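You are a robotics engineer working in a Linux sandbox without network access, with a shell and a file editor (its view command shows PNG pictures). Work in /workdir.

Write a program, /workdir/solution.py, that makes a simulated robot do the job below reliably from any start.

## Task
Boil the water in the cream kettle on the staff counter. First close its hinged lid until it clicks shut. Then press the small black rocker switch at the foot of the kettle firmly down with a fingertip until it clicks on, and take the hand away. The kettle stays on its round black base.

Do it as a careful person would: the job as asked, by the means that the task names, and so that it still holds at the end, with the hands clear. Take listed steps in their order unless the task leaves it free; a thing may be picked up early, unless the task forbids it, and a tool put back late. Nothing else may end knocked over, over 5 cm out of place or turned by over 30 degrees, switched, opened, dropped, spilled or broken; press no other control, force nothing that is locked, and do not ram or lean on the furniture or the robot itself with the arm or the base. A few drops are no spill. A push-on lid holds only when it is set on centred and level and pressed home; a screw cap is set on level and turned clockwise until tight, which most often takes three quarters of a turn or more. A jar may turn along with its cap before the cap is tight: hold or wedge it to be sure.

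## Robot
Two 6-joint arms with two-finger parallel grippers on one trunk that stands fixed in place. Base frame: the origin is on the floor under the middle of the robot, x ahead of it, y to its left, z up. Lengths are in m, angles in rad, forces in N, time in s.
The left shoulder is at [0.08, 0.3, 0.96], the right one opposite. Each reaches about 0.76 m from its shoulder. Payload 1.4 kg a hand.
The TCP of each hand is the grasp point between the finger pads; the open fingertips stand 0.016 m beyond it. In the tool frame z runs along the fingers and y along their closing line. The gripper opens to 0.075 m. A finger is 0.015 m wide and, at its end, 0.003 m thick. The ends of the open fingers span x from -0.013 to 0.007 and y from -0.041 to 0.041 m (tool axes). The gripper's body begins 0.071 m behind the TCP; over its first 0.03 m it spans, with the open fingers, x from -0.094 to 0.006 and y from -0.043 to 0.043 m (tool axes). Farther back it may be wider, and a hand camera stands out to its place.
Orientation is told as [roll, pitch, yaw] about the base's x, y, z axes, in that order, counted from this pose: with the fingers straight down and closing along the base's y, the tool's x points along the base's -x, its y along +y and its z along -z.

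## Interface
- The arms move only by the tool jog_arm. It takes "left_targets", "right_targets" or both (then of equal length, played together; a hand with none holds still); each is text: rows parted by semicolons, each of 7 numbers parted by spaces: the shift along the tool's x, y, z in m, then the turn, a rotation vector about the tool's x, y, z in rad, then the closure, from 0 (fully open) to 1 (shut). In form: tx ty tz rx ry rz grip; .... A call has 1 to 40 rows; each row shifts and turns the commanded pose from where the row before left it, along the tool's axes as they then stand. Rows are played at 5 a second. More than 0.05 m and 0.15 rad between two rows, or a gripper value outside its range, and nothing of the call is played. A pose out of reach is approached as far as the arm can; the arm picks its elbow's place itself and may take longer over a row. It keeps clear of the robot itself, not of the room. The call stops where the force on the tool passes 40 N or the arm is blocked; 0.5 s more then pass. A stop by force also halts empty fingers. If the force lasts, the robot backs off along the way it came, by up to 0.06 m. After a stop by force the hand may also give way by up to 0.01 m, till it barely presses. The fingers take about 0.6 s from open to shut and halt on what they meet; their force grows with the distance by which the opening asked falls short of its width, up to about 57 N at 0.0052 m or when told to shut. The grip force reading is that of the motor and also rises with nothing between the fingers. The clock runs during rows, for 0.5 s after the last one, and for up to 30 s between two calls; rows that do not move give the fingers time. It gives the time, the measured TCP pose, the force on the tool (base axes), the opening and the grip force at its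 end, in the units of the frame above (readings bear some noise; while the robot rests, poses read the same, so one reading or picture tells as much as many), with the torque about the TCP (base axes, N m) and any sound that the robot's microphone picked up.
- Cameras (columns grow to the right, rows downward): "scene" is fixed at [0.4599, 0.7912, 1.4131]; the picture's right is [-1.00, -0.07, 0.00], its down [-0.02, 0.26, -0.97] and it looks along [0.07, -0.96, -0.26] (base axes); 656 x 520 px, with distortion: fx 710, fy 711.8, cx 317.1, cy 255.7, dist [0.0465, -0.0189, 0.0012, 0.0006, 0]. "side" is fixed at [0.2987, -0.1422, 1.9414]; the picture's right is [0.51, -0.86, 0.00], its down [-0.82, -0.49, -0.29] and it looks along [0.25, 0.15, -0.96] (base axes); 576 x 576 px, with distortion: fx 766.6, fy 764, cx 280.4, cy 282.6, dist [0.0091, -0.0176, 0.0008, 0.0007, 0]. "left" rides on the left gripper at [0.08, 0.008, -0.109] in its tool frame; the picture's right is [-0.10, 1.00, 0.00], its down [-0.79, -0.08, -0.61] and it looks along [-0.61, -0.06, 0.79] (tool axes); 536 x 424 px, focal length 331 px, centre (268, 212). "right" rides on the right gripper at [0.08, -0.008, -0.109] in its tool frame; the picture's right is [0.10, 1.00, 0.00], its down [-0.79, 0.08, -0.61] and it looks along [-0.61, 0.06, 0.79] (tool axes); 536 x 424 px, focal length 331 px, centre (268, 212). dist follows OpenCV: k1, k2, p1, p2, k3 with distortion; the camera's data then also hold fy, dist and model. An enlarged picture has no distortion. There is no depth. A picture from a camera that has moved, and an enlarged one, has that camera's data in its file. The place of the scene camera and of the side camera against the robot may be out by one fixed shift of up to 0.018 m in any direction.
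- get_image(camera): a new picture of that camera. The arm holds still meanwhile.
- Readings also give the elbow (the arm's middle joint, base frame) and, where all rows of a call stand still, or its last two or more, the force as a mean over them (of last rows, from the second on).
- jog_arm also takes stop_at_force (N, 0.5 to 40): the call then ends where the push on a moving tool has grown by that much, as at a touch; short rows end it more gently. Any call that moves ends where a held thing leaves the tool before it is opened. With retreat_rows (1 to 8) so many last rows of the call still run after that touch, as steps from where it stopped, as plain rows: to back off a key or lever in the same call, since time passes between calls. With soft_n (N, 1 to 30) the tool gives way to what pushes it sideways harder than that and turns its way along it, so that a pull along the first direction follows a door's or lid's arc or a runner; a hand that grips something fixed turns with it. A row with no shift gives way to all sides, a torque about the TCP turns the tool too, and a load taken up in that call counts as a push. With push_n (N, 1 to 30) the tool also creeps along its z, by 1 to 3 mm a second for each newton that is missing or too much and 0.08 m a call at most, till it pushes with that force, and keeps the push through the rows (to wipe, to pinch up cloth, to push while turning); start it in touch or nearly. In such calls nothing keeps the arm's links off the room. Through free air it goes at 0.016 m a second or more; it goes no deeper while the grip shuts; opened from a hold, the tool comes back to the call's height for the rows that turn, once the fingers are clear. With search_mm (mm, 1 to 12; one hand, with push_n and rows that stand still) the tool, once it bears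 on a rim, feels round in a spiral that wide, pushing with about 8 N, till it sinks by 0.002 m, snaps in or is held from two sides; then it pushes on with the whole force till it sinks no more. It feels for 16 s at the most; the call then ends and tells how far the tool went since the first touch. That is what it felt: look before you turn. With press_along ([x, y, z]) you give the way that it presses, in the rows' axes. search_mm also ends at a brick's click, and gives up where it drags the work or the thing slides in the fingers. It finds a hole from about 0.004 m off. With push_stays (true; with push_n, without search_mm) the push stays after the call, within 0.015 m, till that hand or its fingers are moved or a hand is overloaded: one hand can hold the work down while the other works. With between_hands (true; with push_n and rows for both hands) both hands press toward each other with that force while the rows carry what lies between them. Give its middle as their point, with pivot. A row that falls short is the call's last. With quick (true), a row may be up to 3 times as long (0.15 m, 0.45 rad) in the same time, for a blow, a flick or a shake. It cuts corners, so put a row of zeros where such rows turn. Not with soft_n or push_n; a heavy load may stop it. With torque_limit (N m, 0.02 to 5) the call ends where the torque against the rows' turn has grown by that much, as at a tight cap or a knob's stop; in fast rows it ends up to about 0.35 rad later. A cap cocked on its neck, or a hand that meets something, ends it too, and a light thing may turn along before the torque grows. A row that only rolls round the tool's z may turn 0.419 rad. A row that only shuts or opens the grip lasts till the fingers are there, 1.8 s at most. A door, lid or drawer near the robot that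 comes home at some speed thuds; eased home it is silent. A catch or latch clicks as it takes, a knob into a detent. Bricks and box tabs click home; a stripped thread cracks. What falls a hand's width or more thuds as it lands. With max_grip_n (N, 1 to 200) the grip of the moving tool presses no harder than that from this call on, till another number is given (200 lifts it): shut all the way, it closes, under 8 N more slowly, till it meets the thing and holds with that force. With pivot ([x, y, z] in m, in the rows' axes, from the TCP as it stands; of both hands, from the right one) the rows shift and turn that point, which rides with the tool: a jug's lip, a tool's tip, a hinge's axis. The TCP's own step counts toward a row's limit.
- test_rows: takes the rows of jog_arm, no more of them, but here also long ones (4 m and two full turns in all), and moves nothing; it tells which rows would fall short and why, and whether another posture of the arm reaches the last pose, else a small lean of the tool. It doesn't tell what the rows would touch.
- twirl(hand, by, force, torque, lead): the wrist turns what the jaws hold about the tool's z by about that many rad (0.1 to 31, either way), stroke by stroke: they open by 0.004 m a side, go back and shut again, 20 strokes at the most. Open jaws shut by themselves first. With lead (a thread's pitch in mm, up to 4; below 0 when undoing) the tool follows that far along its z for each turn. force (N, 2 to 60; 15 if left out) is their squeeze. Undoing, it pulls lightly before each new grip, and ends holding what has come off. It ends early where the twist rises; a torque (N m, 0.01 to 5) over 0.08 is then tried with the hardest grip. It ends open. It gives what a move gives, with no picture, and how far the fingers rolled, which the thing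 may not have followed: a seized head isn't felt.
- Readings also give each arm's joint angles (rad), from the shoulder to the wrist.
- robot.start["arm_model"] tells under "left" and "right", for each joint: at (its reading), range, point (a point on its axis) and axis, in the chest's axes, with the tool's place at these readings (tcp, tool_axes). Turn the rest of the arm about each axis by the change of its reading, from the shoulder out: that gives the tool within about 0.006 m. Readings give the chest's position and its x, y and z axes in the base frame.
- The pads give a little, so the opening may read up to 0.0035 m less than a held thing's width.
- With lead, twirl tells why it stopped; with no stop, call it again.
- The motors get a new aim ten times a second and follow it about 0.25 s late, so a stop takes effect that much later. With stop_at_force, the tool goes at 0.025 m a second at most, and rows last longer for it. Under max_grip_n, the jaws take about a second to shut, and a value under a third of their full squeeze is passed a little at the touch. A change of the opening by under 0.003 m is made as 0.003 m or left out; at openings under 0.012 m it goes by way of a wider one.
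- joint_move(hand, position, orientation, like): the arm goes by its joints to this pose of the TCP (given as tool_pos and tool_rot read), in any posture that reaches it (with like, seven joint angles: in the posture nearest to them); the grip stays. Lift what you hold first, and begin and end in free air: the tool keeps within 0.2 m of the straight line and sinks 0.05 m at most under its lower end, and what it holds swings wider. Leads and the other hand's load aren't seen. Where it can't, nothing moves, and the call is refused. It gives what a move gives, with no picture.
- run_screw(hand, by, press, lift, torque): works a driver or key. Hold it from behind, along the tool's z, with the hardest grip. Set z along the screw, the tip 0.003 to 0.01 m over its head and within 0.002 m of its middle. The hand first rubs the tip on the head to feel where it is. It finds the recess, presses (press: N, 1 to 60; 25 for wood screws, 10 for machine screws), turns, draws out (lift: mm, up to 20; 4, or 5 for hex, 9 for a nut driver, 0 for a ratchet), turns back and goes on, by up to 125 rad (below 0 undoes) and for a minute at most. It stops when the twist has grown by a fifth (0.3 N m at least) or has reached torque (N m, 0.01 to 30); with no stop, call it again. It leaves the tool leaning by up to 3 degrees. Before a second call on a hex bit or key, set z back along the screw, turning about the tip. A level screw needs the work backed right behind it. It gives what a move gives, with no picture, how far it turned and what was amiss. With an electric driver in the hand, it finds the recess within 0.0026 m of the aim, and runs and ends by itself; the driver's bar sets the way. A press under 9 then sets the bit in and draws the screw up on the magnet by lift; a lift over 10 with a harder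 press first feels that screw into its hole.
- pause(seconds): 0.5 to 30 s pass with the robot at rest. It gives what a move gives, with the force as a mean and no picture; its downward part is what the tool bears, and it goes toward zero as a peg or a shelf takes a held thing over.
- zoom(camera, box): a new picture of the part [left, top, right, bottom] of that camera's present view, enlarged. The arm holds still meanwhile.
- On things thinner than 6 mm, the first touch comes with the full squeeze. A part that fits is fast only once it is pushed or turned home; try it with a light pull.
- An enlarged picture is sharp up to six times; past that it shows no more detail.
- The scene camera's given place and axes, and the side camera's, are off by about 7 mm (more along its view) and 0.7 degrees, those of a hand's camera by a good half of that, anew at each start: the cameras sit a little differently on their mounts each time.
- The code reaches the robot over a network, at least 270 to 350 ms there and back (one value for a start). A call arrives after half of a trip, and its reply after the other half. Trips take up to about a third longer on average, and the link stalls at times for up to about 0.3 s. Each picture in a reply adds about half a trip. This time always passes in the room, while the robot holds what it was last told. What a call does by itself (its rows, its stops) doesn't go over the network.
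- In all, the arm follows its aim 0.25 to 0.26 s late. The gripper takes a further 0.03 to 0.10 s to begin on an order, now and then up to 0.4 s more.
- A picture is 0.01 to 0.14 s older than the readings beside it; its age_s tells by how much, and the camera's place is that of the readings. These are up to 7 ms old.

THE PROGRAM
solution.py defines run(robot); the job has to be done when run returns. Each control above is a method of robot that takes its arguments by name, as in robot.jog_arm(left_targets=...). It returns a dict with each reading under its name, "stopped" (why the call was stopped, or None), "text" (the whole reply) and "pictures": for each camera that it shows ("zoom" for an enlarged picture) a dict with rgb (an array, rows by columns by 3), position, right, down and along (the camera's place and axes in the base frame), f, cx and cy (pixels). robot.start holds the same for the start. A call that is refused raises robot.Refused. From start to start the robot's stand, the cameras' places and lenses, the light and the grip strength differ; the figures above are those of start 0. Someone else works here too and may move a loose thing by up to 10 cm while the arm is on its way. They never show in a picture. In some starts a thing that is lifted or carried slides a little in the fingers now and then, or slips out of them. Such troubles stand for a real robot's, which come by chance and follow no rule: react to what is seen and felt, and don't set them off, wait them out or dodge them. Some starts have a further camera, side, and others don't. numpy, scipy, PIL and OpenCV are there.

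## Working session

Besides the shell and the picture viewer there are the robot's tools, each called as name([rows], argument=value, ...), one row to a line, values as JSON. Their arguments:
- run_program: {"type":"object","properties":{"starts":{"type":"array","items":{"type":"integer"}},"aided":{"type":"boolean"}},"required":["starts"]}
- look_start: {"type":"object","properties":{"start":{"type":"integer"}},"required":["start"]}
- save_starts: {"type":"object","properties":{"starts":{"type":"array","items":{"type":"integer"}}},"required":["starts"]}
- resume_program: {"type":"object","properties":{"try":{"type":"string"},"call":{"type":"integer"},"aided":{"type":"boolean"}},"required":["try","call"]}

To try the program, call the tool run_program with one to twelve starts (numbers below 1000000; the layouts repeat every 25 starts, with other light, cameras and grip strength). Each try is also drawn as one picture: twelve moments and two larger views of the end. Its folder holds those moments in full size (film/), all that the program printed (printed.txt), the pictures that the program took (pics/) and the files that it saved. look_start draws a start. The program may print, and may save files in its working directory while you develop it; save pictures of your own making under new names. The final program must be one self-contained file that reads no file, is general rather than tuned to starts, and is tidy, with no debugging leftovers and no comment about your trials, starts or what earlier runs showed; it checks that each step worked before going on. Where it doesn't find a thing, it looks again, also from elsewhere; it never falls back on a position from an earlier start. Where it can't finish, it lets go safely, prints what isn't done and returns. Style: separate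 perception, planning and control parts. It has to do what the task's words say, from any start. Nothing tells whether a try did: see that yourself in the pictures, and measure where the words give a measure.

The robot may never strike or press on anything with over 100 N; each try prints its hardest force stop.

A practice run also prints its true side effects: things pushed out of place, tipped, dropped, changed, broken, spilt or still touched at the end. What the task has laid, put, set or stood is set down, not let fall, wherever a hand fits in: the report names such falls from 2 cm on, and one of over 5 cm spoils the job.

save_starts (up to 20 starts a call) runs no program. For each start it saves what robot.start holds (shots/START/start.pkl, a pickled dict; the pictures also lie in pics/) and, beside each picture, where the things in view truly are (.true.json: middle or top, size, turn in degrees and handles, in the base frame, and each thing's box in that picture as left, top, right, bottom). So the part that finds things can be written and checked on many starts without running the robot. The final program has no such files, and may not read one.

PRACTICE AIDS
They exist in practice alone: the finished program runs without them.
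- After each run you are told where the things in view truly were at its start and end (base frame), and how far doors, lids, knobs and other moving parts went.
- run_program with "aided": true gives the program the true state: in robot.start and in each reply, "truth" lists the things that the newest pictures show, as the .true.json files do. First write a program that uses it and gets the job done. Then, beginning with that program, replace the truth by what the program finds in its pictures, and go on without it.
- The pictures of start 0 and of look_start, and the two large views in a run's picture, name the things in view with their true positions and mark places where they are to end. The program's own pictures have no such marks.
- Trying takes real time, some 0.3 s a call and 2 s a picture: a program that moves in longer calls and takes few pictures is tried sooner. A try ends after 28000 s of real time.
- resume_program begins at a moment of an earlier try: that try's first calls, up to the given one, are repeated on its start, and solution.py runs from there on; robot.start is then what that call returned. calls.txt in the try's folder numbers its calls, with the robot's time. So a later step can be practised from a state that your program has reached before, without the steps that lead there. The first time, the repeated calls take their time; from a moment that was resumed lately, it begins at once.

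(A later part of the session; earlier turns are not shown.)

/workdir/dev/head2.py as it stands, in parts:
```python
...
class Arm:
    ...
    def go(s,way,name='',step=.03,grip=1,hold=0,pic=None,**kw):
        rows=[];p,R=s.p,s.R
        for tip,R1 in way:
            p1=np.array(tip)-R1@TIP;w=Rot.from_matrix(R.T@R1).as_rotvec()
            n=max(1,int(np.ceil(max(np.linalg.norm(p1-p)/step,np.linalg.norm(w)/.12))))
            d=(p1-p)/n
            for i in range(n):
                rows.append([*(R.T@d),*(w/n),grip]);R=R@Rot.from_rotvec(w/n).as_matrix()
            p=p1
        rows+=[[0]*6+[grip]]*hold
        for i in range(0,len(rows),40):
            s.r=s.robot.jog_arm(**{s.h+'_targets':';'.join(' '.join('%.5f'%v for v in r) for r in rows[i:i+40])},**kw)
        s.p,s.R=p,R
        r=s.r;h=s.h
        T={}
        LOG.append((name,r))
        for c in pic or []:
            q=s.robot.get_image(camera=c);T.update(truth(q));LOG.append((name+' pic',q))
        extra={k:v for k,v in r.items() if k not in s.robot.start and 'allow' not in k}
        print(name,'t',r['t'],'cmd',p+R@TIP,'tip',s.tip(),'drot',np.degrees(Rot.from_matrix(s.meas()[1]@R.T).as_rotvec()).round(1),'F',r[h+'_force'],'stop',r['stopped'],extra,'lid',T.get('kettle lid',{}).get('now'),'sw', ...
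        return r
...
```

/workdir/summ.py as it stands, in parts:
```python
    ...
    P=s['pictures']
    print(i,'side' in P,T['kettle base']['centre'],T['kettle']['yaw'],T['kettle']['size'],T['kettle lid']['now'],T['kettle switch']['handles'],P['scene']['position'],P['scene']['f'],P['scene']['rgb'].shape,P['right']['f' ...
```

View /workdir/pics/a.png

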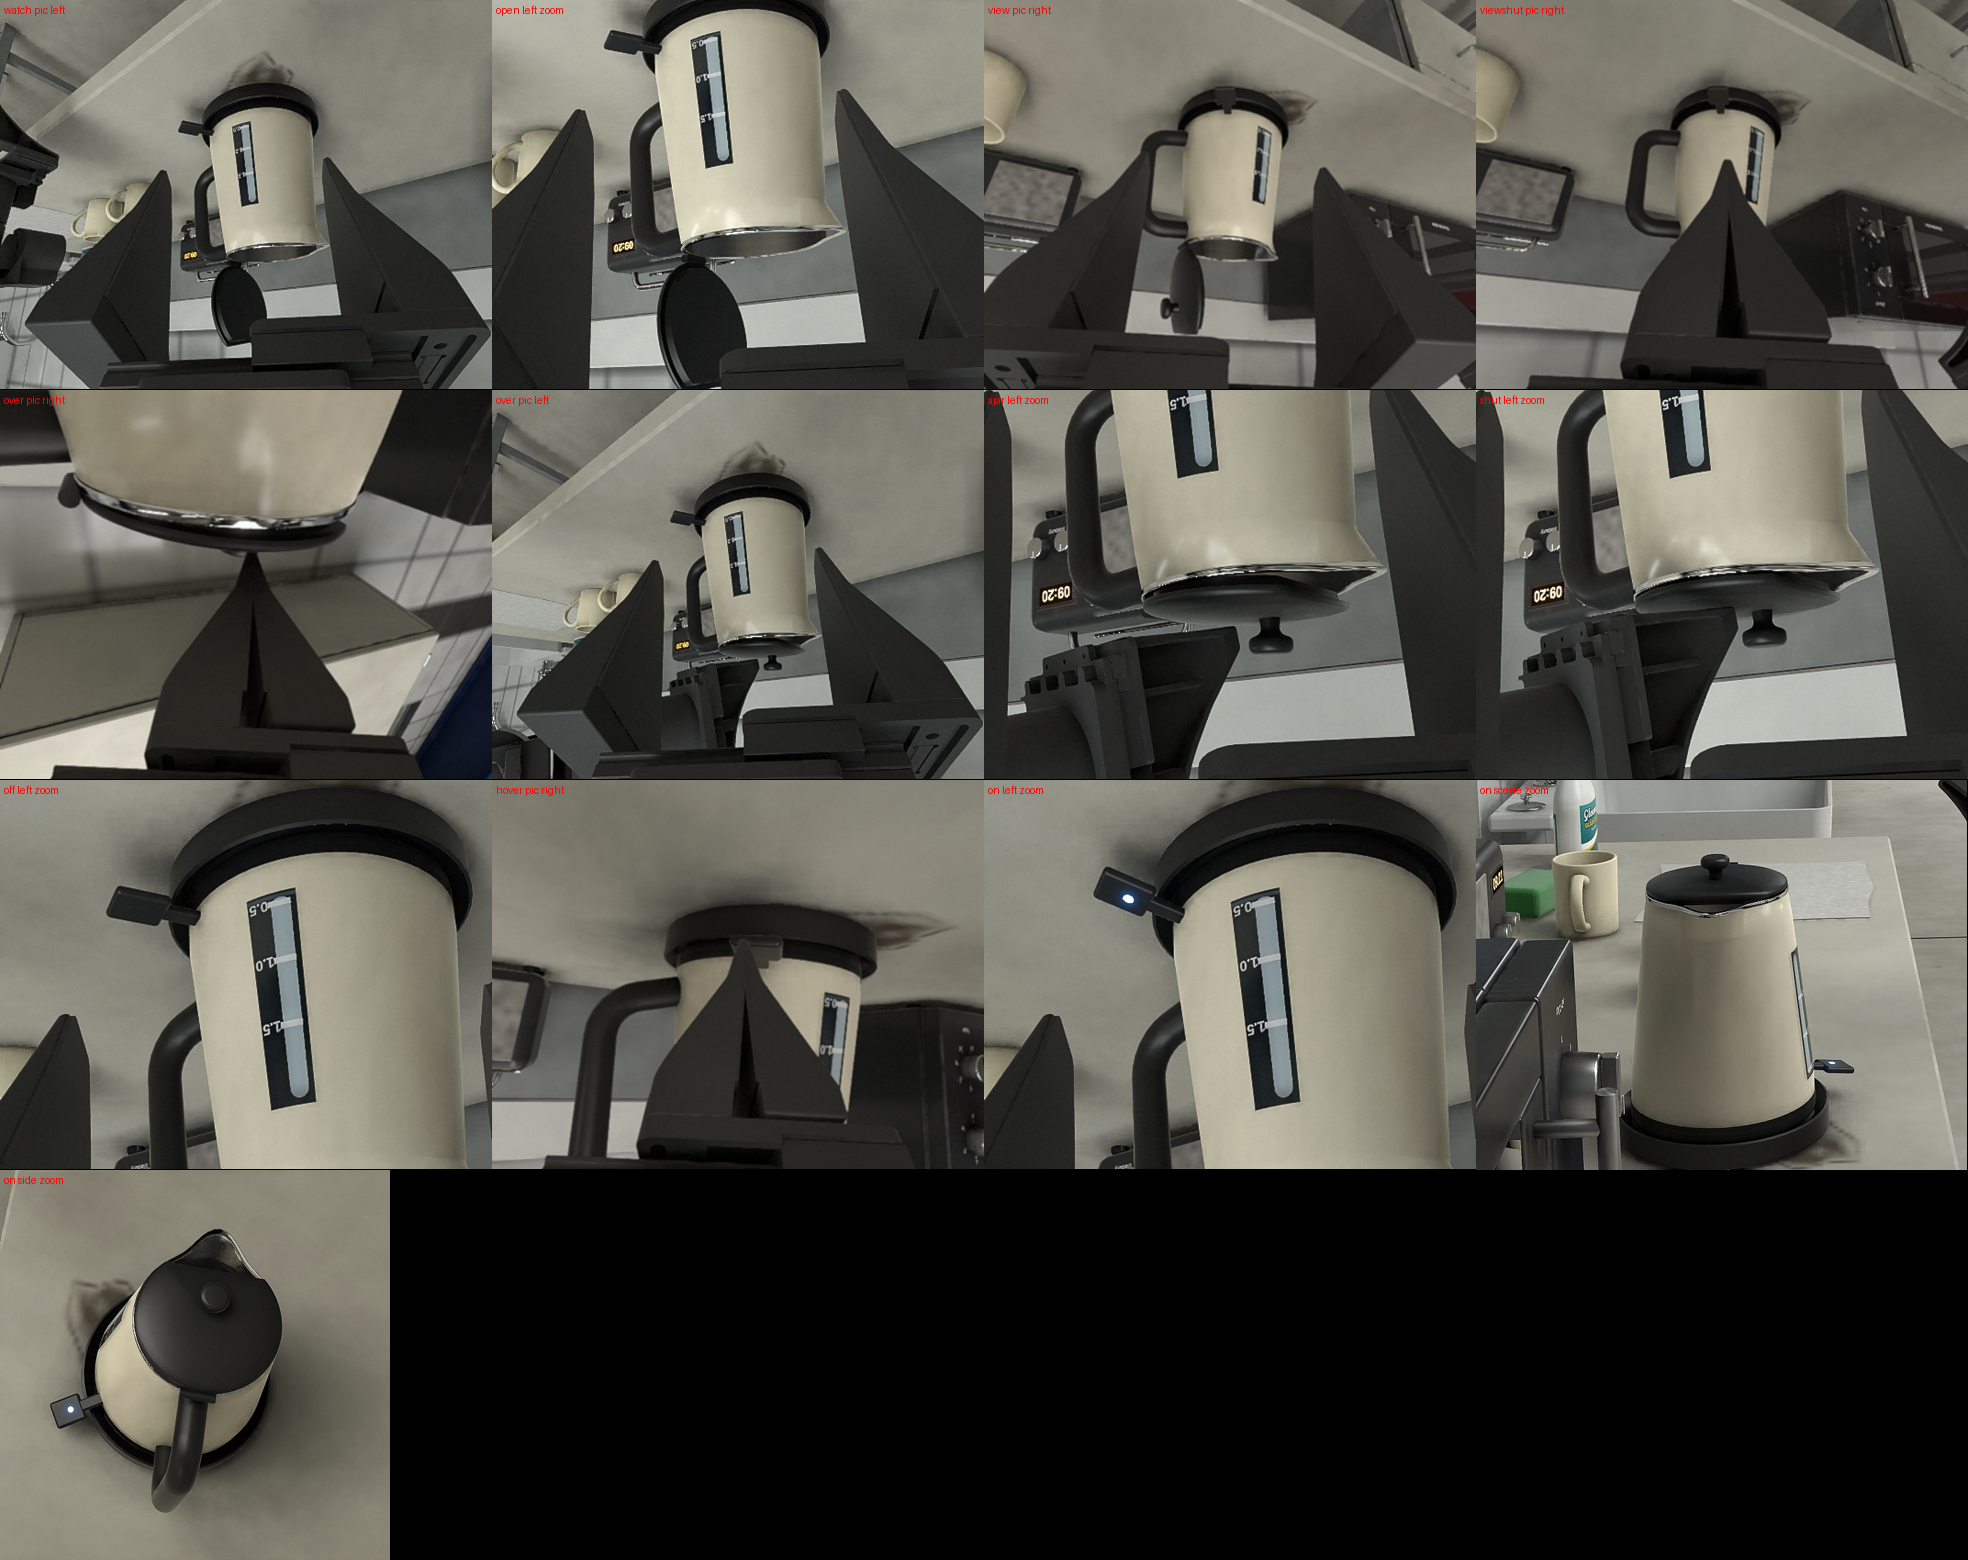

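```bash
cd /workdir; cat > dev/cal.py <<'E'
import numpy as np, cv2, pickle, glob, json
from scipy.spatial.transform import Rotation as Rot
from scipy.ndimage import map_coordinates
np.set_printoptions(precision=4,suppress=True,linewidth=200)
R0=np.diag([-1.,1,-1])
def rpy2R(r): return Rot.from_euler('xyz',r).as_matrix()@R0
def rv(v): return Rot.from_rotvec(v).as_matrix()
def revolve(prof,n=48):
    a=np.linspace(0,2*np.pi,n,endpoint=False)
    return np.vstack([np.c_[r*np.cos(a),r*np.sin(a),np.full(n,z)] for r,z in prof])
def box(x0,x1,w,z0,z1): return np.array([[x,y,z] for x in(x0,x1) for y in(-w,w) for z in(z0,z1)])
BALL=revolve([(np.sin(t),np.cos(t)) for t in np.linspace(.2,np.pi-.2,8)],16)
D=dict(br=.0895,bh=.023,fr=.078,fz=.032,r0=.077,r1=.061,hr=.012,h0z=.19,h1x=.105,h1z=.188,h2x=.124,h2z=.17,h3x=.128,h3z=.085,h4x=.11,h4z=.063,h5z=.06,
 g0=1.2,g1=1.57,gz0=.055,gz1=.165,lr=.062,lcut=.044,lz0=.213,lz1=.218,lz2=.222,kx=.0125,kr=.01,kz0=.231,kz1=.238,p0=.102,p1=.13,pw=.013,pz0=.035,pz1=.042)
def parts(D,lid,sw):
    d=type('o',(),D);P=[]
    P.append(('base',revolve([(d.br,0),(d.br,d.bh)])))
    P.append(('foot',revolve([(d.fr,.016),(d.fr,d.fz)])))
    P.append(('body',revolve([(d.r0,d.fz),(d.r1,.212)])))
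    path=[(.070,d.h0z),(d.h1x,d.h1z),(d.h2x,d.h2z),(d.h3x,d.h3z),(d.h4x,d.h4z),(.083,d.h5z)]
    for a,b in zip(path,path[1:]): P.append(('handle',np.vstack([BALL*d.hr+[-x,0,z] for x,z in(a,b)])))
    rr=lambda z:np.interp(z,[d.fz,.212],[d.r0,d.r1])+.001
    P.append(('gauge',np.array([[rr(z)*np.cos(a),rr(z)*np.sin(a),z] for z in(d.gz0,d.gz1) for a in np.linspace(d.g0,d.g1,3)])))
    S=lambda p:((p-[.0726,0,.038])@rv([0,sw,0]).T+[.0726,0,.038])@rv([0,0,np.radians(120)]).T
    P.append(('stem',S(box(.077,.104,.0055,.0355,.0405))))
    P.append(('pad',S(box(d.p0,d.p1,d.pw,d.pz0,d.pz1))))
    H=np.array([-.062,0,.215]);L=lambda p:(p-H)@rv([0,-lid,0]).T+H
    l=revolve([(d.lr,d.lz0),(d.lr,d.lz1),(.03,d.lz2)]);l[:,0]=np.minimum(l[:,0],d.lcut)
    P.append(('lid',L(l)))
    P.append(('knob',L(revolve([(.005,.221),(.005,d.kz0)],16)+[d.kx,0,0])))
    P.append(('knob',L(revolve([(d.kr-.002,d.kz0),(d.kr,(d.kz0+d.kz1)/2),(d.kr-.002,d.kz1)],16)+[d.kx,0,0])))
    return P
class View:
    def __init__(s,p):
        rgb=p['rgb'];s.K=np.array([[p['f'],0,p['cx']],[0,p.get('fy',p['f']),p['cy']],[0,0,1]])
        if 'dist' in p: rgb=cv2.undistort(rgb,s.K,np.array(p['dist']))
        s.rgb=rgb;s.g=cv2.GaussianBlur(rgb.astype('f').mean(2),(0,0),.8)
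        s.R=np.array([p['right'],p['down'],p['along']]).T;s.p=np.array(p['position']);s.free=np.ones(s.g.shape,bool)
    def proj(s,X,x=None):
        R,p=(s.R,s.p) if x is None else s.moved(x)
        c=(X-p)@R;return c[:,:2]/np.maximum(c[:,2:],.02)*np.diag(s.K)[:2]+s.K[:2,2]
    def moved(s,x):
        Q=rv(x[3:6]);return Q@s.R,s.p+x[:3]
def outline(v,P,ordered=False):
    e=v.p;off=np.cumsum([0]+[len(p) for n,p in P])
    def layer(n,p):
        if ordered: return 0
        if n=='body': return 1
        if n in('base','foot'): return 0
        if n in('lid','knob'): return 2*(e[2]>.212)
        c=p.mean(0)[:2];return 2*(c@e[:2]/np.linalg.norm(c)>(.07 if n!='gauge' else .1))
    m=np.zeros(v.g.shape,np.uint8);out=[]
    for k in sorted(range(len(P)),key=lambda k:layer(*P[k])):
        n,p=P[k];uv=v.proj(p);h=cv2.convexHull(uv.astype('f'),returnPoints=False)[:,0]
        cv2.fillConvexPoly(m,np.round(uv[h]*16).astype(np.int32),int(n!='body'),shift=4)
        j=np.roll(h,-1);d=uv[j]-uv[h];l=np.hypot(*d.T)+1e-9;cum=np.r_[0,np.cumsum(l)]
        s=np.arange(1,cum[-1],4);i=np.searchsorted(cum,s)-1;t=(s-cum[i])/l[i]
        nr=np.c_[d[i,1],-d[i,0]]/l[i,None]*(-1 if n=='body' else 1)
        out.append(np.c_[h[i]+off[k],j[i]+off[k],t,nr,np.full(len(i),k)])
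    o=np.vstack(out);uv=v.proj(pts(P,o));N=o[:,3:5]
    at=lambda im,q:map_coordinates(im,q.T[::-1],order=0,cval=0)
    keep=(at(m,uv-1.5*N)==1)&(at(1-m,uv+2*N)==1)&(at(1-m,uv+4*N)==1)&(at(v.free.astype('u1'),uv)==1)
    return o[keep]
def pts(P,o):
    V=np.vstack([p for n,p in P]);return V[o[:,0].astype(int)]*(1-o[:,2:3])+V[o[:,1].astype(int)]*o[:,2:3]
def edges(v,uv,N,reach):
    s=np.arange(-reach-2,reach+2.01,.5);q=uv[:,None]+s[None,:,None]*N[:,None]
    I=map_coordinates(v.g,[q[...,1],q[...,0]],order=1,mode='nearest')
    g=(I[:,6:-2]-I[:,2:-6])/(I[:,8:]+I[:,:-8]+20);s=s[4:-4]
    k=np.argmax(g*np.exp(-.5*(s/reach)**2),1);a=np.arange(len(k))
    kk=np.clip(k[:,None]+np.arange(-3,4),0,len(s)-1);w=np.maximum(g[a[:,None],kk],1e-6)**3
    return (w*s[kk]).sum(1)/w.sum(1),g[a,k]>.1
def fit(v,P,reaches=(30,20,12,8,5,3,3),dof=6,ordered=False):
    for r in reaches:
        o=outline(v,P,ordered);X=pts(P,o);uv=v.proj(X);N=o[:,3:5];d,ok=edges(v,uv,N,r)
        J=np.array([((v.proj(X,np.eye(6)[i]*1e-5)-uv)*N).sum(1)/1e-5 for i in range(dof)]).T
        x=np.zeros(dof)
        for it in range(8):
            w=ok/(1+((d-J@x)/(r*(.6 if it<3 else .25)))**2)**2
            x=np.linalg.solve(J.T@(w[:,None]*J)+np.diag(1/np.array([.01]*3+[.04]*3)[:dof]**2)*r*r,J.T@(w*d))
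        v.R,v.p=v.moved(np.r_[x,np.zeros(6-dof)])
    v.o=o;v.target=uv+d[:,None]*N;v.good=ok&(abs(d-J@x)<1.5);v.ok=ok
    return v.good.mean() if len(o) else 0
def draw(v,P,sc=1):
    im=cv2.resize(v.rgb,None,fx=sc,fy=sc)
    for (a,b),g in zip(v.proj(pts(P,v.o)),v.good): cv2.circle(im,(int((a+.5)*sc),int((b+.5)*sc)),1,(0,255,0) if g else (255,0,0),-1)
    return im
def mont(ims,f,nc=4,W=492,H=390):
    from PIL import Image
    M=Image.new('RGB',(nc*W,H*((len(ims)+nc-1)//nc)))
    for j,a in enumerate(ims):
        im=Image.fromarray(a);im.thumbnail((W,H));M.paste(im,(j%nc*W,j//nc*H))
    M.save(f)
E
cat > dev/calhand.py <<'E'
from cal import *
F=dict(z0=.016,x=.007,t0=.003,t1=.005,t2=.012,t3=.026,b0=.002,b1=.013,b2=.025,b3=.06,xt=.004)
def hand(F,w):
    d=type('o',(),F);P=[]
    sec=[(d.z0,d.xt,d.b0,d.t0),(.004,d.x,d.b1,d.t1),(-.02,d.x,d.b2,d.t2),(-.06,d.x,d.b3,d.t3)]
    for s in(-1,1):
        for a,b in zip(sec,sec[1:]):
            P.append(('f',np.array([[x,s*(w/2+y),z] for z,xf,bk,t in(a,b) for x,y in((xf,0),(xf,t),(-bk,0),(-bk,.002))])))
    return P
V=[]
for f in sorted(glob.glob('../shots/*/start.pkl')):
    s=pickle.load(open(f,'rb'))
    for h in('left','right'):
        v=View(s['pictures'][h]);R=rpy2R(s[h+'_tool_rot']);v.p=R.T@(v.p-s[h+'_tool_pos']);v.R=R.T@v.R;v.p0=v.p.copy();v.w=.075;v.free[290:]=False;V.append(v)
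for f in sorted(glob.glob('../runs/006*/log.pkl')):
    L=dict(pickle.load(open(f,'rb')));s=L['presw'];h='right'
    for n,r in pickle.load(open(f,'rb')):
      if n in('viewshut pic','view pic') and h in r['pictures']:
        s=L[n[:-4]]
        v=View(r['pictures'][h]);R=rpy2R(s[h+'_tool_rot']);v.p=R.T@(v.p-s[h+'_tool_pos']);v.R=R.T@v.R;v.p0=v.p.copy();v.w=s[h+'_grip_width'];v.free[290:]=False;V.append(v)
keys=[k for k in F if k not in('x',)]
for it in range(7):
    A=np.eye(len(keys))/.003**2;b=np.zeros(len(keys));q=[]
    for v in V:
        P=hand(F,v.w);v.p=v.p0.copy();q.append(fit(v,P,(16,12,8,5,4),3,True))
        X=pts(P,v.o);uv=v.proj(X);N=v.o[:,3:5];d=((v.target-uv)*N).sum(1);w=v.ok/(1+(d/1.5)**2)
        Jp=np.array([((v.proj(X,np.eye(6)[i]*1e-5)-uv)*N).sum(1)/1e-5 for i in range(3)]).T
        Jd=np.array([((v.proj(pts(hand({**F,k:F[k]+1e-5},v.w),v.o))-uv)*N).sum(1)/1e-5 for k in keys]).T
        pr=1/.002**2
        Hpp=Jp.T@(w[:,None]*Jp)+np.eye(3)*pr;Hdp=Jd.T@(w[:,None]*Jp);G=Hdp@np.linalg.inv(Hpp)
        A+=Jd.T@(w[:,None]*Jd)-G@Hdp.T;b+=Jd.T@(w*d)-G@(Jp.T@(w*d)-pr*(v.p-v.p0))
    for k,x in zip(keys,np.linalg.solve(A,b)): F[k]=round(F[k]+x,4)
    E=np.array([v.p-v.p0 for v in V])
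    print(np.mean(q),{k:float(x) for k,x in F.items()},E[:80].mean(0),E[:80].std(0))
print(E[80:]*1000)
mont([draw(v,hand(F,v.w)) for v in V[:4]+V[80:84]],'../pics/a.png')
E
cd dev; time python3 calhand.py
```

```text
0.5167515904609147 {'z0': 0.0138, 'x': 0.007, 't0': 0.0032, 't1': 0.0039, 't2': 0.0108, 't3': 0.0262, 'b0': 0.0029, 'b1': 0.0132, 'b2': 0.0281, 'b3': 0.0513, 'xt': 0.0062} [ 0.0021  0.0003 -0.0027] [0.0037 0.0021 0.0053]
0.6885219926041222 {'z0': 0.0135, 'x': 0.007, 't0': 0.0032, 't1': 0.0037, 't2': 0.01, 't3': 0.0263, 'b0': 0.0035, 'b1': 0.0133, 'b2': 0.0289, 'b3': 0.0462, 'xt': 0.0064} [ 0.0015  0.0003 -0.0028] [0.0037 0.0021 0.0052]
0.7244681518410644 {'z0': 0.0132, 'x': 0.007, 't0': 0.0031, 't1': 0.0034, 't2': 0.0093, 't3': 0.0259, 'b0': 0.004, 'b1': 0.0135, 'b2': 0.0292, 'b3': 0.0453, 'xt': 0.0061} [ 0.0012  0.0003 -0.0029] [0.0036 0.0021 0.0053]
0.7361566572347578 {'z0': 0.0129, 'x': 0.007, 't0': 0.003, 't1': 0.0031, 't2': 0.0088, 't3': 0.0255, 'b0': 0.0043, 'b1': 0.0135, 'b2': 0.0294, 'b3': 0.0457, 'xt': 0.0059} [ 0.0008  0.0003 -0.0032] [0.0036 0.0021 0.0053]
0.7455689170046874 {'z0': 0.0126, 'x': 0.007, 't0': 0.0029, 't1': 0.0029, 't2': 0.0083, 't3': 0.0251, 'b0': 0.0046, 'b1': 0.0135, 'b2': 0.0295, 'b3': 0.0467, 'xt': 0.0056} [ 0.0004  0.0003 -0.0035] [0.0036 0.0021 0.0053]
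0.7598458606287294 {'z0': 0.0122, 'x': 0.007, 't0': 0.0028, 't1': 0.0027, 't2': 0.0079, 't3': 0.0247, 'b0': 0.0048, 'b1': 0.0135, 'b2': 0.0295, 'b3': 0.0474, 'xt': 0.0054} [ 0.0002  0.0003 -0.0039] [0.0036 0.0021 0.0053]
0.7636391795353787 {'z0': 0.0119, 'x': 0.007, 't0': 0.0028, 't1': 0.0025, 't2': 0.0076, 't3': 0.0243, 'b0': 0.005, 'b1': 0.0134, 'b2': 0.0295, 'b3': 0.0479, 'xt': 0.0052} [-0.0001  0.0003 -0.0042] [0.0036 0.0021 0.0053]
[[ 6.6592  2.4148 -1.7713]
 [ 4.8941  2.2349  0.0279]
 [ 1.2103  4.6226  2.7819]
 [ 4.2761  4.5625 -1.3468]
 [-0.8044 -0.1953 -3.7705]
 [ 0.4276 -0.1377 -4.7806]
 [-0.116   2.4306 -3.0586]
 [-0.5918  2.1035 -1.8091]
 [-2.8028 -1.2024 -9.0214]
 [-4.1581 -0.6175 -5.2025]
 [-5.8046 -2.5312  3.2991]
 [-0.3672 -1.6577  0.297 ]]
real	0m8.131s
user	0m7.273s
sys	0m0.479s
```

View /workdir/pics/a.png

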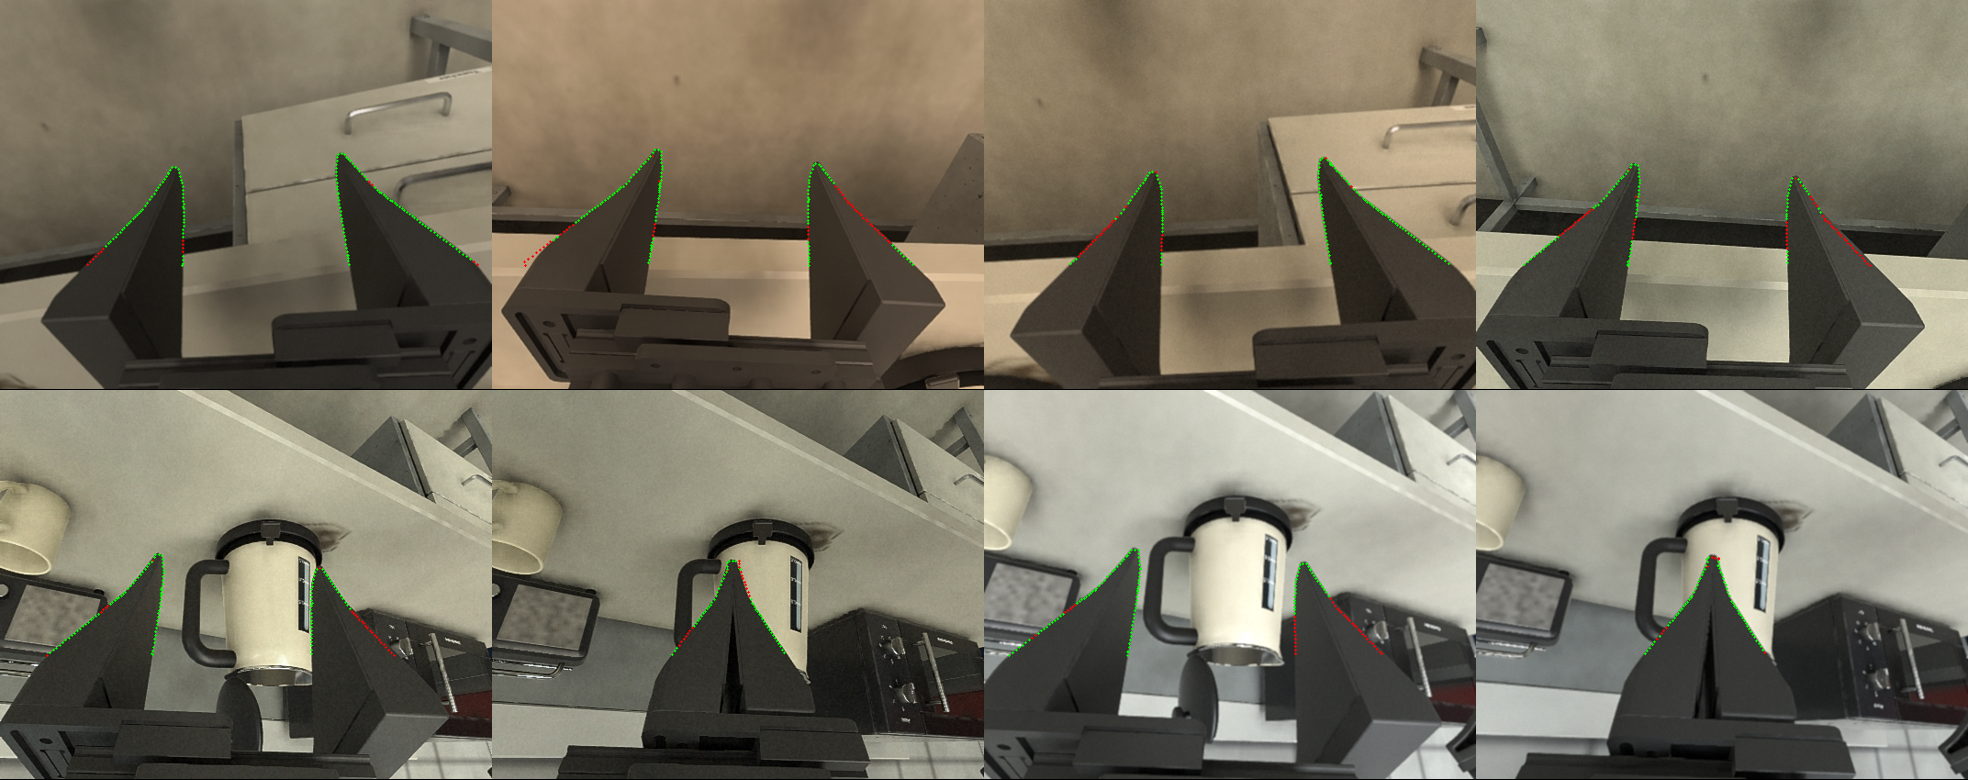

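```bash
cd /workdir/dev; python3 - <<'E'
s=open('calhand.py').read()
s=s.replace("F=dict(z0=.016,x=.007,t0=.003,t1=.005,t2=.012,t3=.026,b0=.002,b1=.013,b2=.025,b3=.06,xt=.004)","F=dict(z0=.016,x=.007,t0=.0028,t1=.003,t2=.005,t3=.0243,b0=.005,b1=.0134,b2=.025,b3=.048,xt=.0053,t4=.015,b4=.037)")
s=s.replace("(.004,d.x,d.b1,d.t1),(-.02,d.x,d.b2,d.t2),(-.06,d.x,d.b3,d.t3)","(.008,d.x,d.b1,d.t1),(-.008,d.x,d.b2,d.t2),(-.032,d.x,d.b4,d.t4),(-.056,d.x,d.b3,d.t3)")
s=s.replace("not in('x',)","not in('x','z0','xt')").replace("pr=1/.002**2","pr=1/.0005**2")
open('calhand.py','w').write(s)
E
python3 calhand.py | tail -15
cat > calket.py <<'E'
from cal import *
import sys
def truth(r):
    t=r.get('truth') or []
    if isinstance(t,dict): t=t['things']
    return {x['name']:x for x in t}
def handmask(v,R,p,w):
    m=np.zeros(v.g.shape,np.uint8)
    L=[np.array([[x,s*(w/2+y),z] for z,bk,t in((.016,.005,.003),(-.016,.03,.012),(-.056,.048,.026),(-.075,.06,.026)) for x,y in((.007,0),(.007,t),(-bk,0))]) for s in(-1,1)]+[box(-.04,.007,.05,-.09,-.062)]
    for q in L: cv2.fillConvexPoly(m,cv2.convexHull(v.proj(q@R.T+p).astype(np.int32)),1)
    k=int(v.K[0,0]/331*10);v.free=cv2.dilate(m,np.ones((2*k+1,2*k+1),'u1'))==0
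def load():
  V=[]
  def add(name,p,T,st=None,h=None):
    if not all(k in T for k in('kettle','kettle base','kettle lid','kettle switch')): return
    if T['kettle']['yaw']!=-90 or T['kettle']['centre'][0]!=.69: return
    v=View(p);v.name=name;v.h=h
    Q=rv([0,0,np.pi/2]);c=np.array(T['kettle base']['centre'])-[0,0,.011]
    if h:
        handmask(v,rpy2R(st[h+'_tool_rot']),np.array(st[h+'_tool_pos']),st[h+'_grip_width']);v.tp=Q.T@(st[h+'_tool_pos']-c);v.tR=Q.T@rpy2R(st[h+'_tool_rot'])
    v.p=Q.T@(v.p-c);v.R=Q.T@v.R;v.p0=v.p.copy();v.R0=v.R.copy();v.lid=np.radians(T['kettle lid']['now']);v.sw=np.radians(T['kettle switch']['now']);V.append(v)
  for f in sorted(glob.glob('../runs/00[3456]*/log.pkl')):
    st=None;T={}
    for n,r in pickle.load(open(f,'rb')):
        if 't' in r: st=r
        T.update(truth(r))
        if n=='start': continue
        for c,p in r['pictures'].items():
            h=[k for k in('left','right') if k in n or k==c]
            if c=='zoom' or (h and any(n.startswith(k) for k in('img','view','watch','pre ','presw','away','behind','over','up'))): add(f[8:18]+n,p,T,st,h[0] if h else None)
  for i in range(12):
    s=pickle.load(open(f'../shots/{i}/start.pkl','rb'));T={t['name']:t for t in json.load(open(f'../shots/{i}/pics/000_side.true.json'))['things']}
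    add('side%d'%i,s['pictures']['side'],T)
  return V
def coarse(v,P):
    o=outline(v,P);uv=v.proj(pts(P,o));N=o[:,3:5];sc=v.K[0,0]/331 if v.h else v.K[0,0]/1000
    G=cv2.GaussianBlur(np.log(v.g+10),(0,0),1.5*sc+.5);gx=cv2.Sobel(G,-1,1,0)*sc;gy=cv2.Sobel(G,-1,0,1)*sc
    s=np.arange(-36,37,3)*sc;S=np.array(np.meshgrid(s,s)).reshape(2,-1).T;q=uv[None]+S[:,None]
    at=lambda im:map_coordinates(im,[q[...,1],q[...,0]],order=0)
    b=S[np.clip(at(gx)*N[:,0]+at(gy)*N[:,1],0,.8).sum(1).argmax()]/v.K[0,0]
    v.R=v.R@rv([b[1],-b[0],0])
if __name__=='__main__':
  V=load();print(len(V))
  for v in V: coarse(v,parts(D,v.lid,v.sw))
  keys=[k for k in D if k not in('br','pz1')]
  for it in range(7):
    A=np.diag([1/(.1 if k in('g0','g1') else .003)**2 for k in keys]);b=np.zeros(len(keys));q=[]
    cache={}
    for v in V:
        P=parts(D,v.lid,v.sw);sc=v.K[0,0]/np.linalg.norm(v.p-[0,0,.1])/1000;R=[(20,15,12),(12,10),(10,8),(8,6),(6,4),(5,3),(4,3)][it]
        q.append(fit(v,P,[max(3,r*sc) for r in R]))
        if len(v.o)<10: continue
        if (v.lid,v.sw) not in cache: cache[v.lid,v.sw]=[parts({**D,k:D[k]+1e-5},v.lid,v.sw) for k in keys]
        X=pts(P,v.o);uv=v.proj(X);N=v.o[:,3:5];d=((v.target-uv)*N).sum(1);w=v.ok/(1+(d/(R[-1]*sc*.4))**2)/max(sc,1)
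        Jp=np.array([((v.proj(X,np.eye(6)[i]*1e-5)-uv)*N).sum(1)/1e-5 for i in range(6)]).T
        Jd=np.array([((v.proj(pts(Pk,v.o))-uv)*N).sum(1)/1e-5 for Pk in cache[v.lid,v.sw]]).T
        Hpp=Jp.T@(w[:,None]*Jp)+np.eye(6)*1e4;Hdp=Jd.T@(w[:,None]*Jp);G=Hdp@np.linalg.inv(Hpp)
        A+=Jd.T@(w[:,None]*Jd)-G@Hdp.T;b+=Jd.T@(w*d)-G@(Jp.T@(w*d))
    for k,x in zip(keys,np.linalg.solve(A,b)): D[k]=float(round(D[k]+x*(1.5 if it<5 else 1),4))
    print(np.mean(q),D)
  pickle.dump((D,V),open('ket.pkl','wb'))
  ims=[]
  for v in V[:11]+[v for v in V if v.name.startswith('006_start6')][:9]:
    im=draw(v,parts(D,v.lid,v.sw));cv2.putText(im,v.name,(5,15),0,.5,(255,255,0));ims.append(im)
  mont(ims,'../pics/a.png')
E
time python3 calket.py
```

```text
0.752058206323444 {'z0': 0.016, 'x': 0.007, 't0': 0.0027, 't1': 0.0032, 't2': 0.0052, 't3': 0.0243, 'b0': 0.0046, 'b1': 0.013, 'b2': 0.0242, 'b3': 0.0453, 'xt': 0.0053, 't4': 0.0147, 'b4': 0.039} [ 0.      0.0003 -0.0003] [0.0036 0.0021 0.0053]
0.752058206323444 {'z0': 0.016, 'x': 0.007, 't0': 0.0027, 't1': 0.0032, 't2': 0.0052, 't3': 0.0243, 'b0': 0.0046, 'b1': 0.013, 'b2': 0.0242, 'b3': 0.0453, 'xt': 0.0053, 't4': 0.0147, 'b4': 0.039} [ 0.      0.0003 -0.0003] [0.0036 0.0021 0.0053]
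0.752058206323444 {'z0': 0.016, 'x': 0.007, 't0': 0.0027, 't1': 0.0032, 't2': 0.0052, 't3': 0.0243, 'b0': 0.0046, 'b1': 0.013, 'b2': 0.0242, 'b3': 0.0453, 'xt': 0.0053, 't4': 0.0147, 'b4': 0.039} [ 0.      0.0003 -0.0003] [0.0036 0.0021 0.0053]
[[ 6.786   2.4157  2.0405]
 [ 5.6508  2.2724  3.686 ]
 [ 1.2498  4.6055  6.6336]
 [-1.6116 -0.1937 -1.0306]
 [ 0.1126 -0.9609 -3.1915]
 [ 0.0577 -0.0302 -0.031 ]
 [-0.3943  2.4835  0.1261]
 [ 0.8569  1.9974  0.3598]
 [-2.6937 -1.2586 -5.0624]
 [-3.8287 -0.7619 -1.4226]
 [-6.5056 -2.8447  7.8449]
 [ 0.7907 -1.7158  3.0008]]
121
0.5069075119490303 {'br': 0.0895, 'bh': 0.0239, 'fr': 0.0766, 'fz': 0.0331, 'r0': 0.0812, 'r1': 0.0597, 'hr': 0.0111, 'h0z': 0.1955, 'h1x': 0.1055, 'h1z': 0.1978, 'h2x': 0.1219, 'h2z': 0.1759, 'h3x': 0.1272, 'h3z': 0.0819, 'h4x': 0.1117, 'h4z': 0.0619, 'h5z': 0.0532, 'g0': 1.2021, 'g1': 1.5138, 'gz0': 0.053, 'gz1': 0.1606, 'lr': 0.0577, 'lcut': 0.0446, 'lz0': 0.2112, 'lz1': 0.2175, 'lz2': 0.2226, 'kx': 0.0109, 'kr': 0.0101, 'kz0': 0.2306, 'kz1': 0.239, 'p0': 0.0978, 'p1': 0.1253, 'pw': 0.0118, 'pz0': 0.0376, 'pz1': 0.042}
0.6925188868976417 {'br': 0.0895, 'bh': 0.0234, 'fr': 0.078, 'fz': 0.0328, 'r0': 0.0799, 'r1': 0.06, 'hr': 0.0113, 'h0z': 0.194, 'h1x': 0.1056, 'h1z': 0.1952, 'h2x': 0.1221, 'h2z': 0.1778, 'h3x': 0.1271, 'h3z': 0.0811, 'h4x': 0.1129, 'h4z': 0.0629, 'h5z': 0.0537, 'g0': 1.1948, 'g1': 1.5368, 'gz0': 0.0509, 'gz1': 0.1618, 'lr': 0.0586, 'lcut': 0.0439, 'lz0': 0.2112, 'lz1': 0.2178, 'lz2': 0.223, 'kx': 0.0112, 'kr': 0.0117, 'kz0': 0.2325, 'kz1': 0.2407, 'p0': 0.0987, 'p1': 0.1268, 'pw': 0.0121, 'pz0': 0.0358, 'pz1': 0.042}
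0.7762582988133768 {'br': 0.0895, 'bh': 0.0228, 'fr': 0.0777, 'fz': 0.0327, 'r0': 0.0801, 'r1': 0.06, 'hr': 0.0112, 'h0z': 0.1941, 'h1x': 0.1049, 'h1z': 0.1956, 'h2x': 0.1217, 'h2z': 0.1784, 'h3x': 0.127, 'h3z': 0.0808, 'h4x': 0.1137, 'h4z': 0.0629, 'h5z': 0.0529, 'g0': 1.1935, 'g1': 1.5322, 'gz0': 0.0514, 'gz1': 0.1611, 'lr': 0.0584, 'lcut': 0.0432, 'lz0': 0.211, 'lz1': 0.2178, 'lz2': 0.223, 'kx': 0.0117, 'kr': 0.0123, 'kz0': 0.2332, 'kz1': 0.2413, 'p0': 0.0988, 'p1': 0.1261, 'pw': 0.0121, 'pz0': 0.0364, 'pz1': 0.042}
0.8023291938342724 {'br': 0.0895, 'bh': 0.0226, 'fr': 0.0771, 'fz': 0.0326, 'r0': 0.0798, 'r1': 0.0599, 'hr': 0.0112, 'h0z': 0.1941, 'h1x': 0.1043, 'h1z': 0.1957, 'h2x': 0.1214, 'h2z': 0.1784, 'h3x': 0.1269, 'h3z': 0.081, 'h4x': 0.1143, 'h4z': 0.0633, 'h5z': 0.0528, 'g0': 1.1926, 'g1': 1.5346, 'gz0': 0.0509, 'gz1': 0.161, 'lr': 0.0584, 'lcut': 0.0428, 'lz0': 0.2109, 'lz1': 0.2177, 'lz2': 0.2229, 'kx': 0.012, 'kr': 0.0123, 'kz0': 0.2333, 'kz1': 0.2414, 'p0': 0.0984, 'p1': 0.1262, 'pw': 0.012, 'pz0': 0.0359, 'pz1': 0.042}
0.8200113136349784 {'br': 0.0895, 'bh': 0.0222, 'fr': 0.0767, 'fz': 0.0324, 'r0': 0.0795, 'r1': 0.0599, 'hr': 0.0111, 'h0z': 0.1941, 'h1x': 0.1038, 'h1z': 0.1957, 'h2x': 0.1211, 'h2z': 0.1782, 'h3x': 0.1267, 'h3z': 0.0812, 'h4x': 0.1145, 'h4z': 0.0634, 'h5z': 0.0527, 'g0': 1.1926, 'g1': 1.5353, 'gz0': 0.0506, 'gz1': 0.1606, 'lr': 0.0583, 'lcut': 0.0425, 'lz0': 0.2107, 'lz1': 0.2175, 'lz2': 0.2227, 'kx': 0.0121, 'kr': 0.0123, 'kz0': 0.2332, 'kz1': 0.2413, 'p0': 0.0982, 'p1': 0.1259, 'pw': 0.0119, 'pz0': 0.0359, 'pz1': 0.042}
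0.8296905558035736 {'br': 0.0895, 'bh': 0.022, 'fr': 0.0768, 'fz': 0.0323, 'r0': 0.0794, 'r1': 0.0599, 'hr': 0.0111, 'h0z': 0.1941, 'h1x': 0.1037, 'h1z': 0.1957, 'h2x': 0.121, 'h2z': 0.1781, 'h3x': 0.1266, 'h3z': 0.0812, 'h4x': 0.1146, 'h4z': 0.0635, 'h5z': 0.0527, 'g0': 1.1925, 'g1': 1.5354, 'gz0': 0.0505, 'gz1': 0.1604, 'lr': 0.0583, 'lcut': 0.0424, 'lz0': 0.2107, 'lz1': 0.2174, 'lz2': 0.2226, 'kx': 0.0121, 'kr': 0.0123, 'kz0': 0.2332, 'kz1': 0.2413, 'p0': 0.0982, 'p1': 0.1259, 'pw': 0.012, 'pz0': 0.0359, 'pz1': 0.042}
0.8325451805696771 {'br': 0.0895, 'bh': 0.022, 'fr': 0.077, 'fz': 0.0323, 'r0': 0.0794, 'r1': 0.0599, 'hr': 0.0111, 'h0z': 0.1941, 'h1x': 0.1037, 'h1z': 0.1957, 'h2x': 0.121, 'h2z': 0.178, 'h3x': 0.1266, 'h3z': 0.0812, 'h4x': 0.1147, 'h4z': 0.0635, 'h5z': 0.0526, 'g0': 1.1923, 'g1': 1.5353, 'gz0': 0.0504, 'gz1': 0.1603, 'lr': 0.0583, 'lcut': 0.0424, 'lz0': 0.2107, 'lz1': 0.2174, 'lz2': 0.2225, 'kx': 0.0122, 'kr': 0.0123, 'kz0': 0.2332, 'kz1': 0.2413, 'p0': 0.0981, 'p1': 0.1259, 'pw': 0.012, 'pz0': 0.0359, 'pz1': 0.042}
real	0m15.887s
user	0m14.460s
sys	0m0.867s
```

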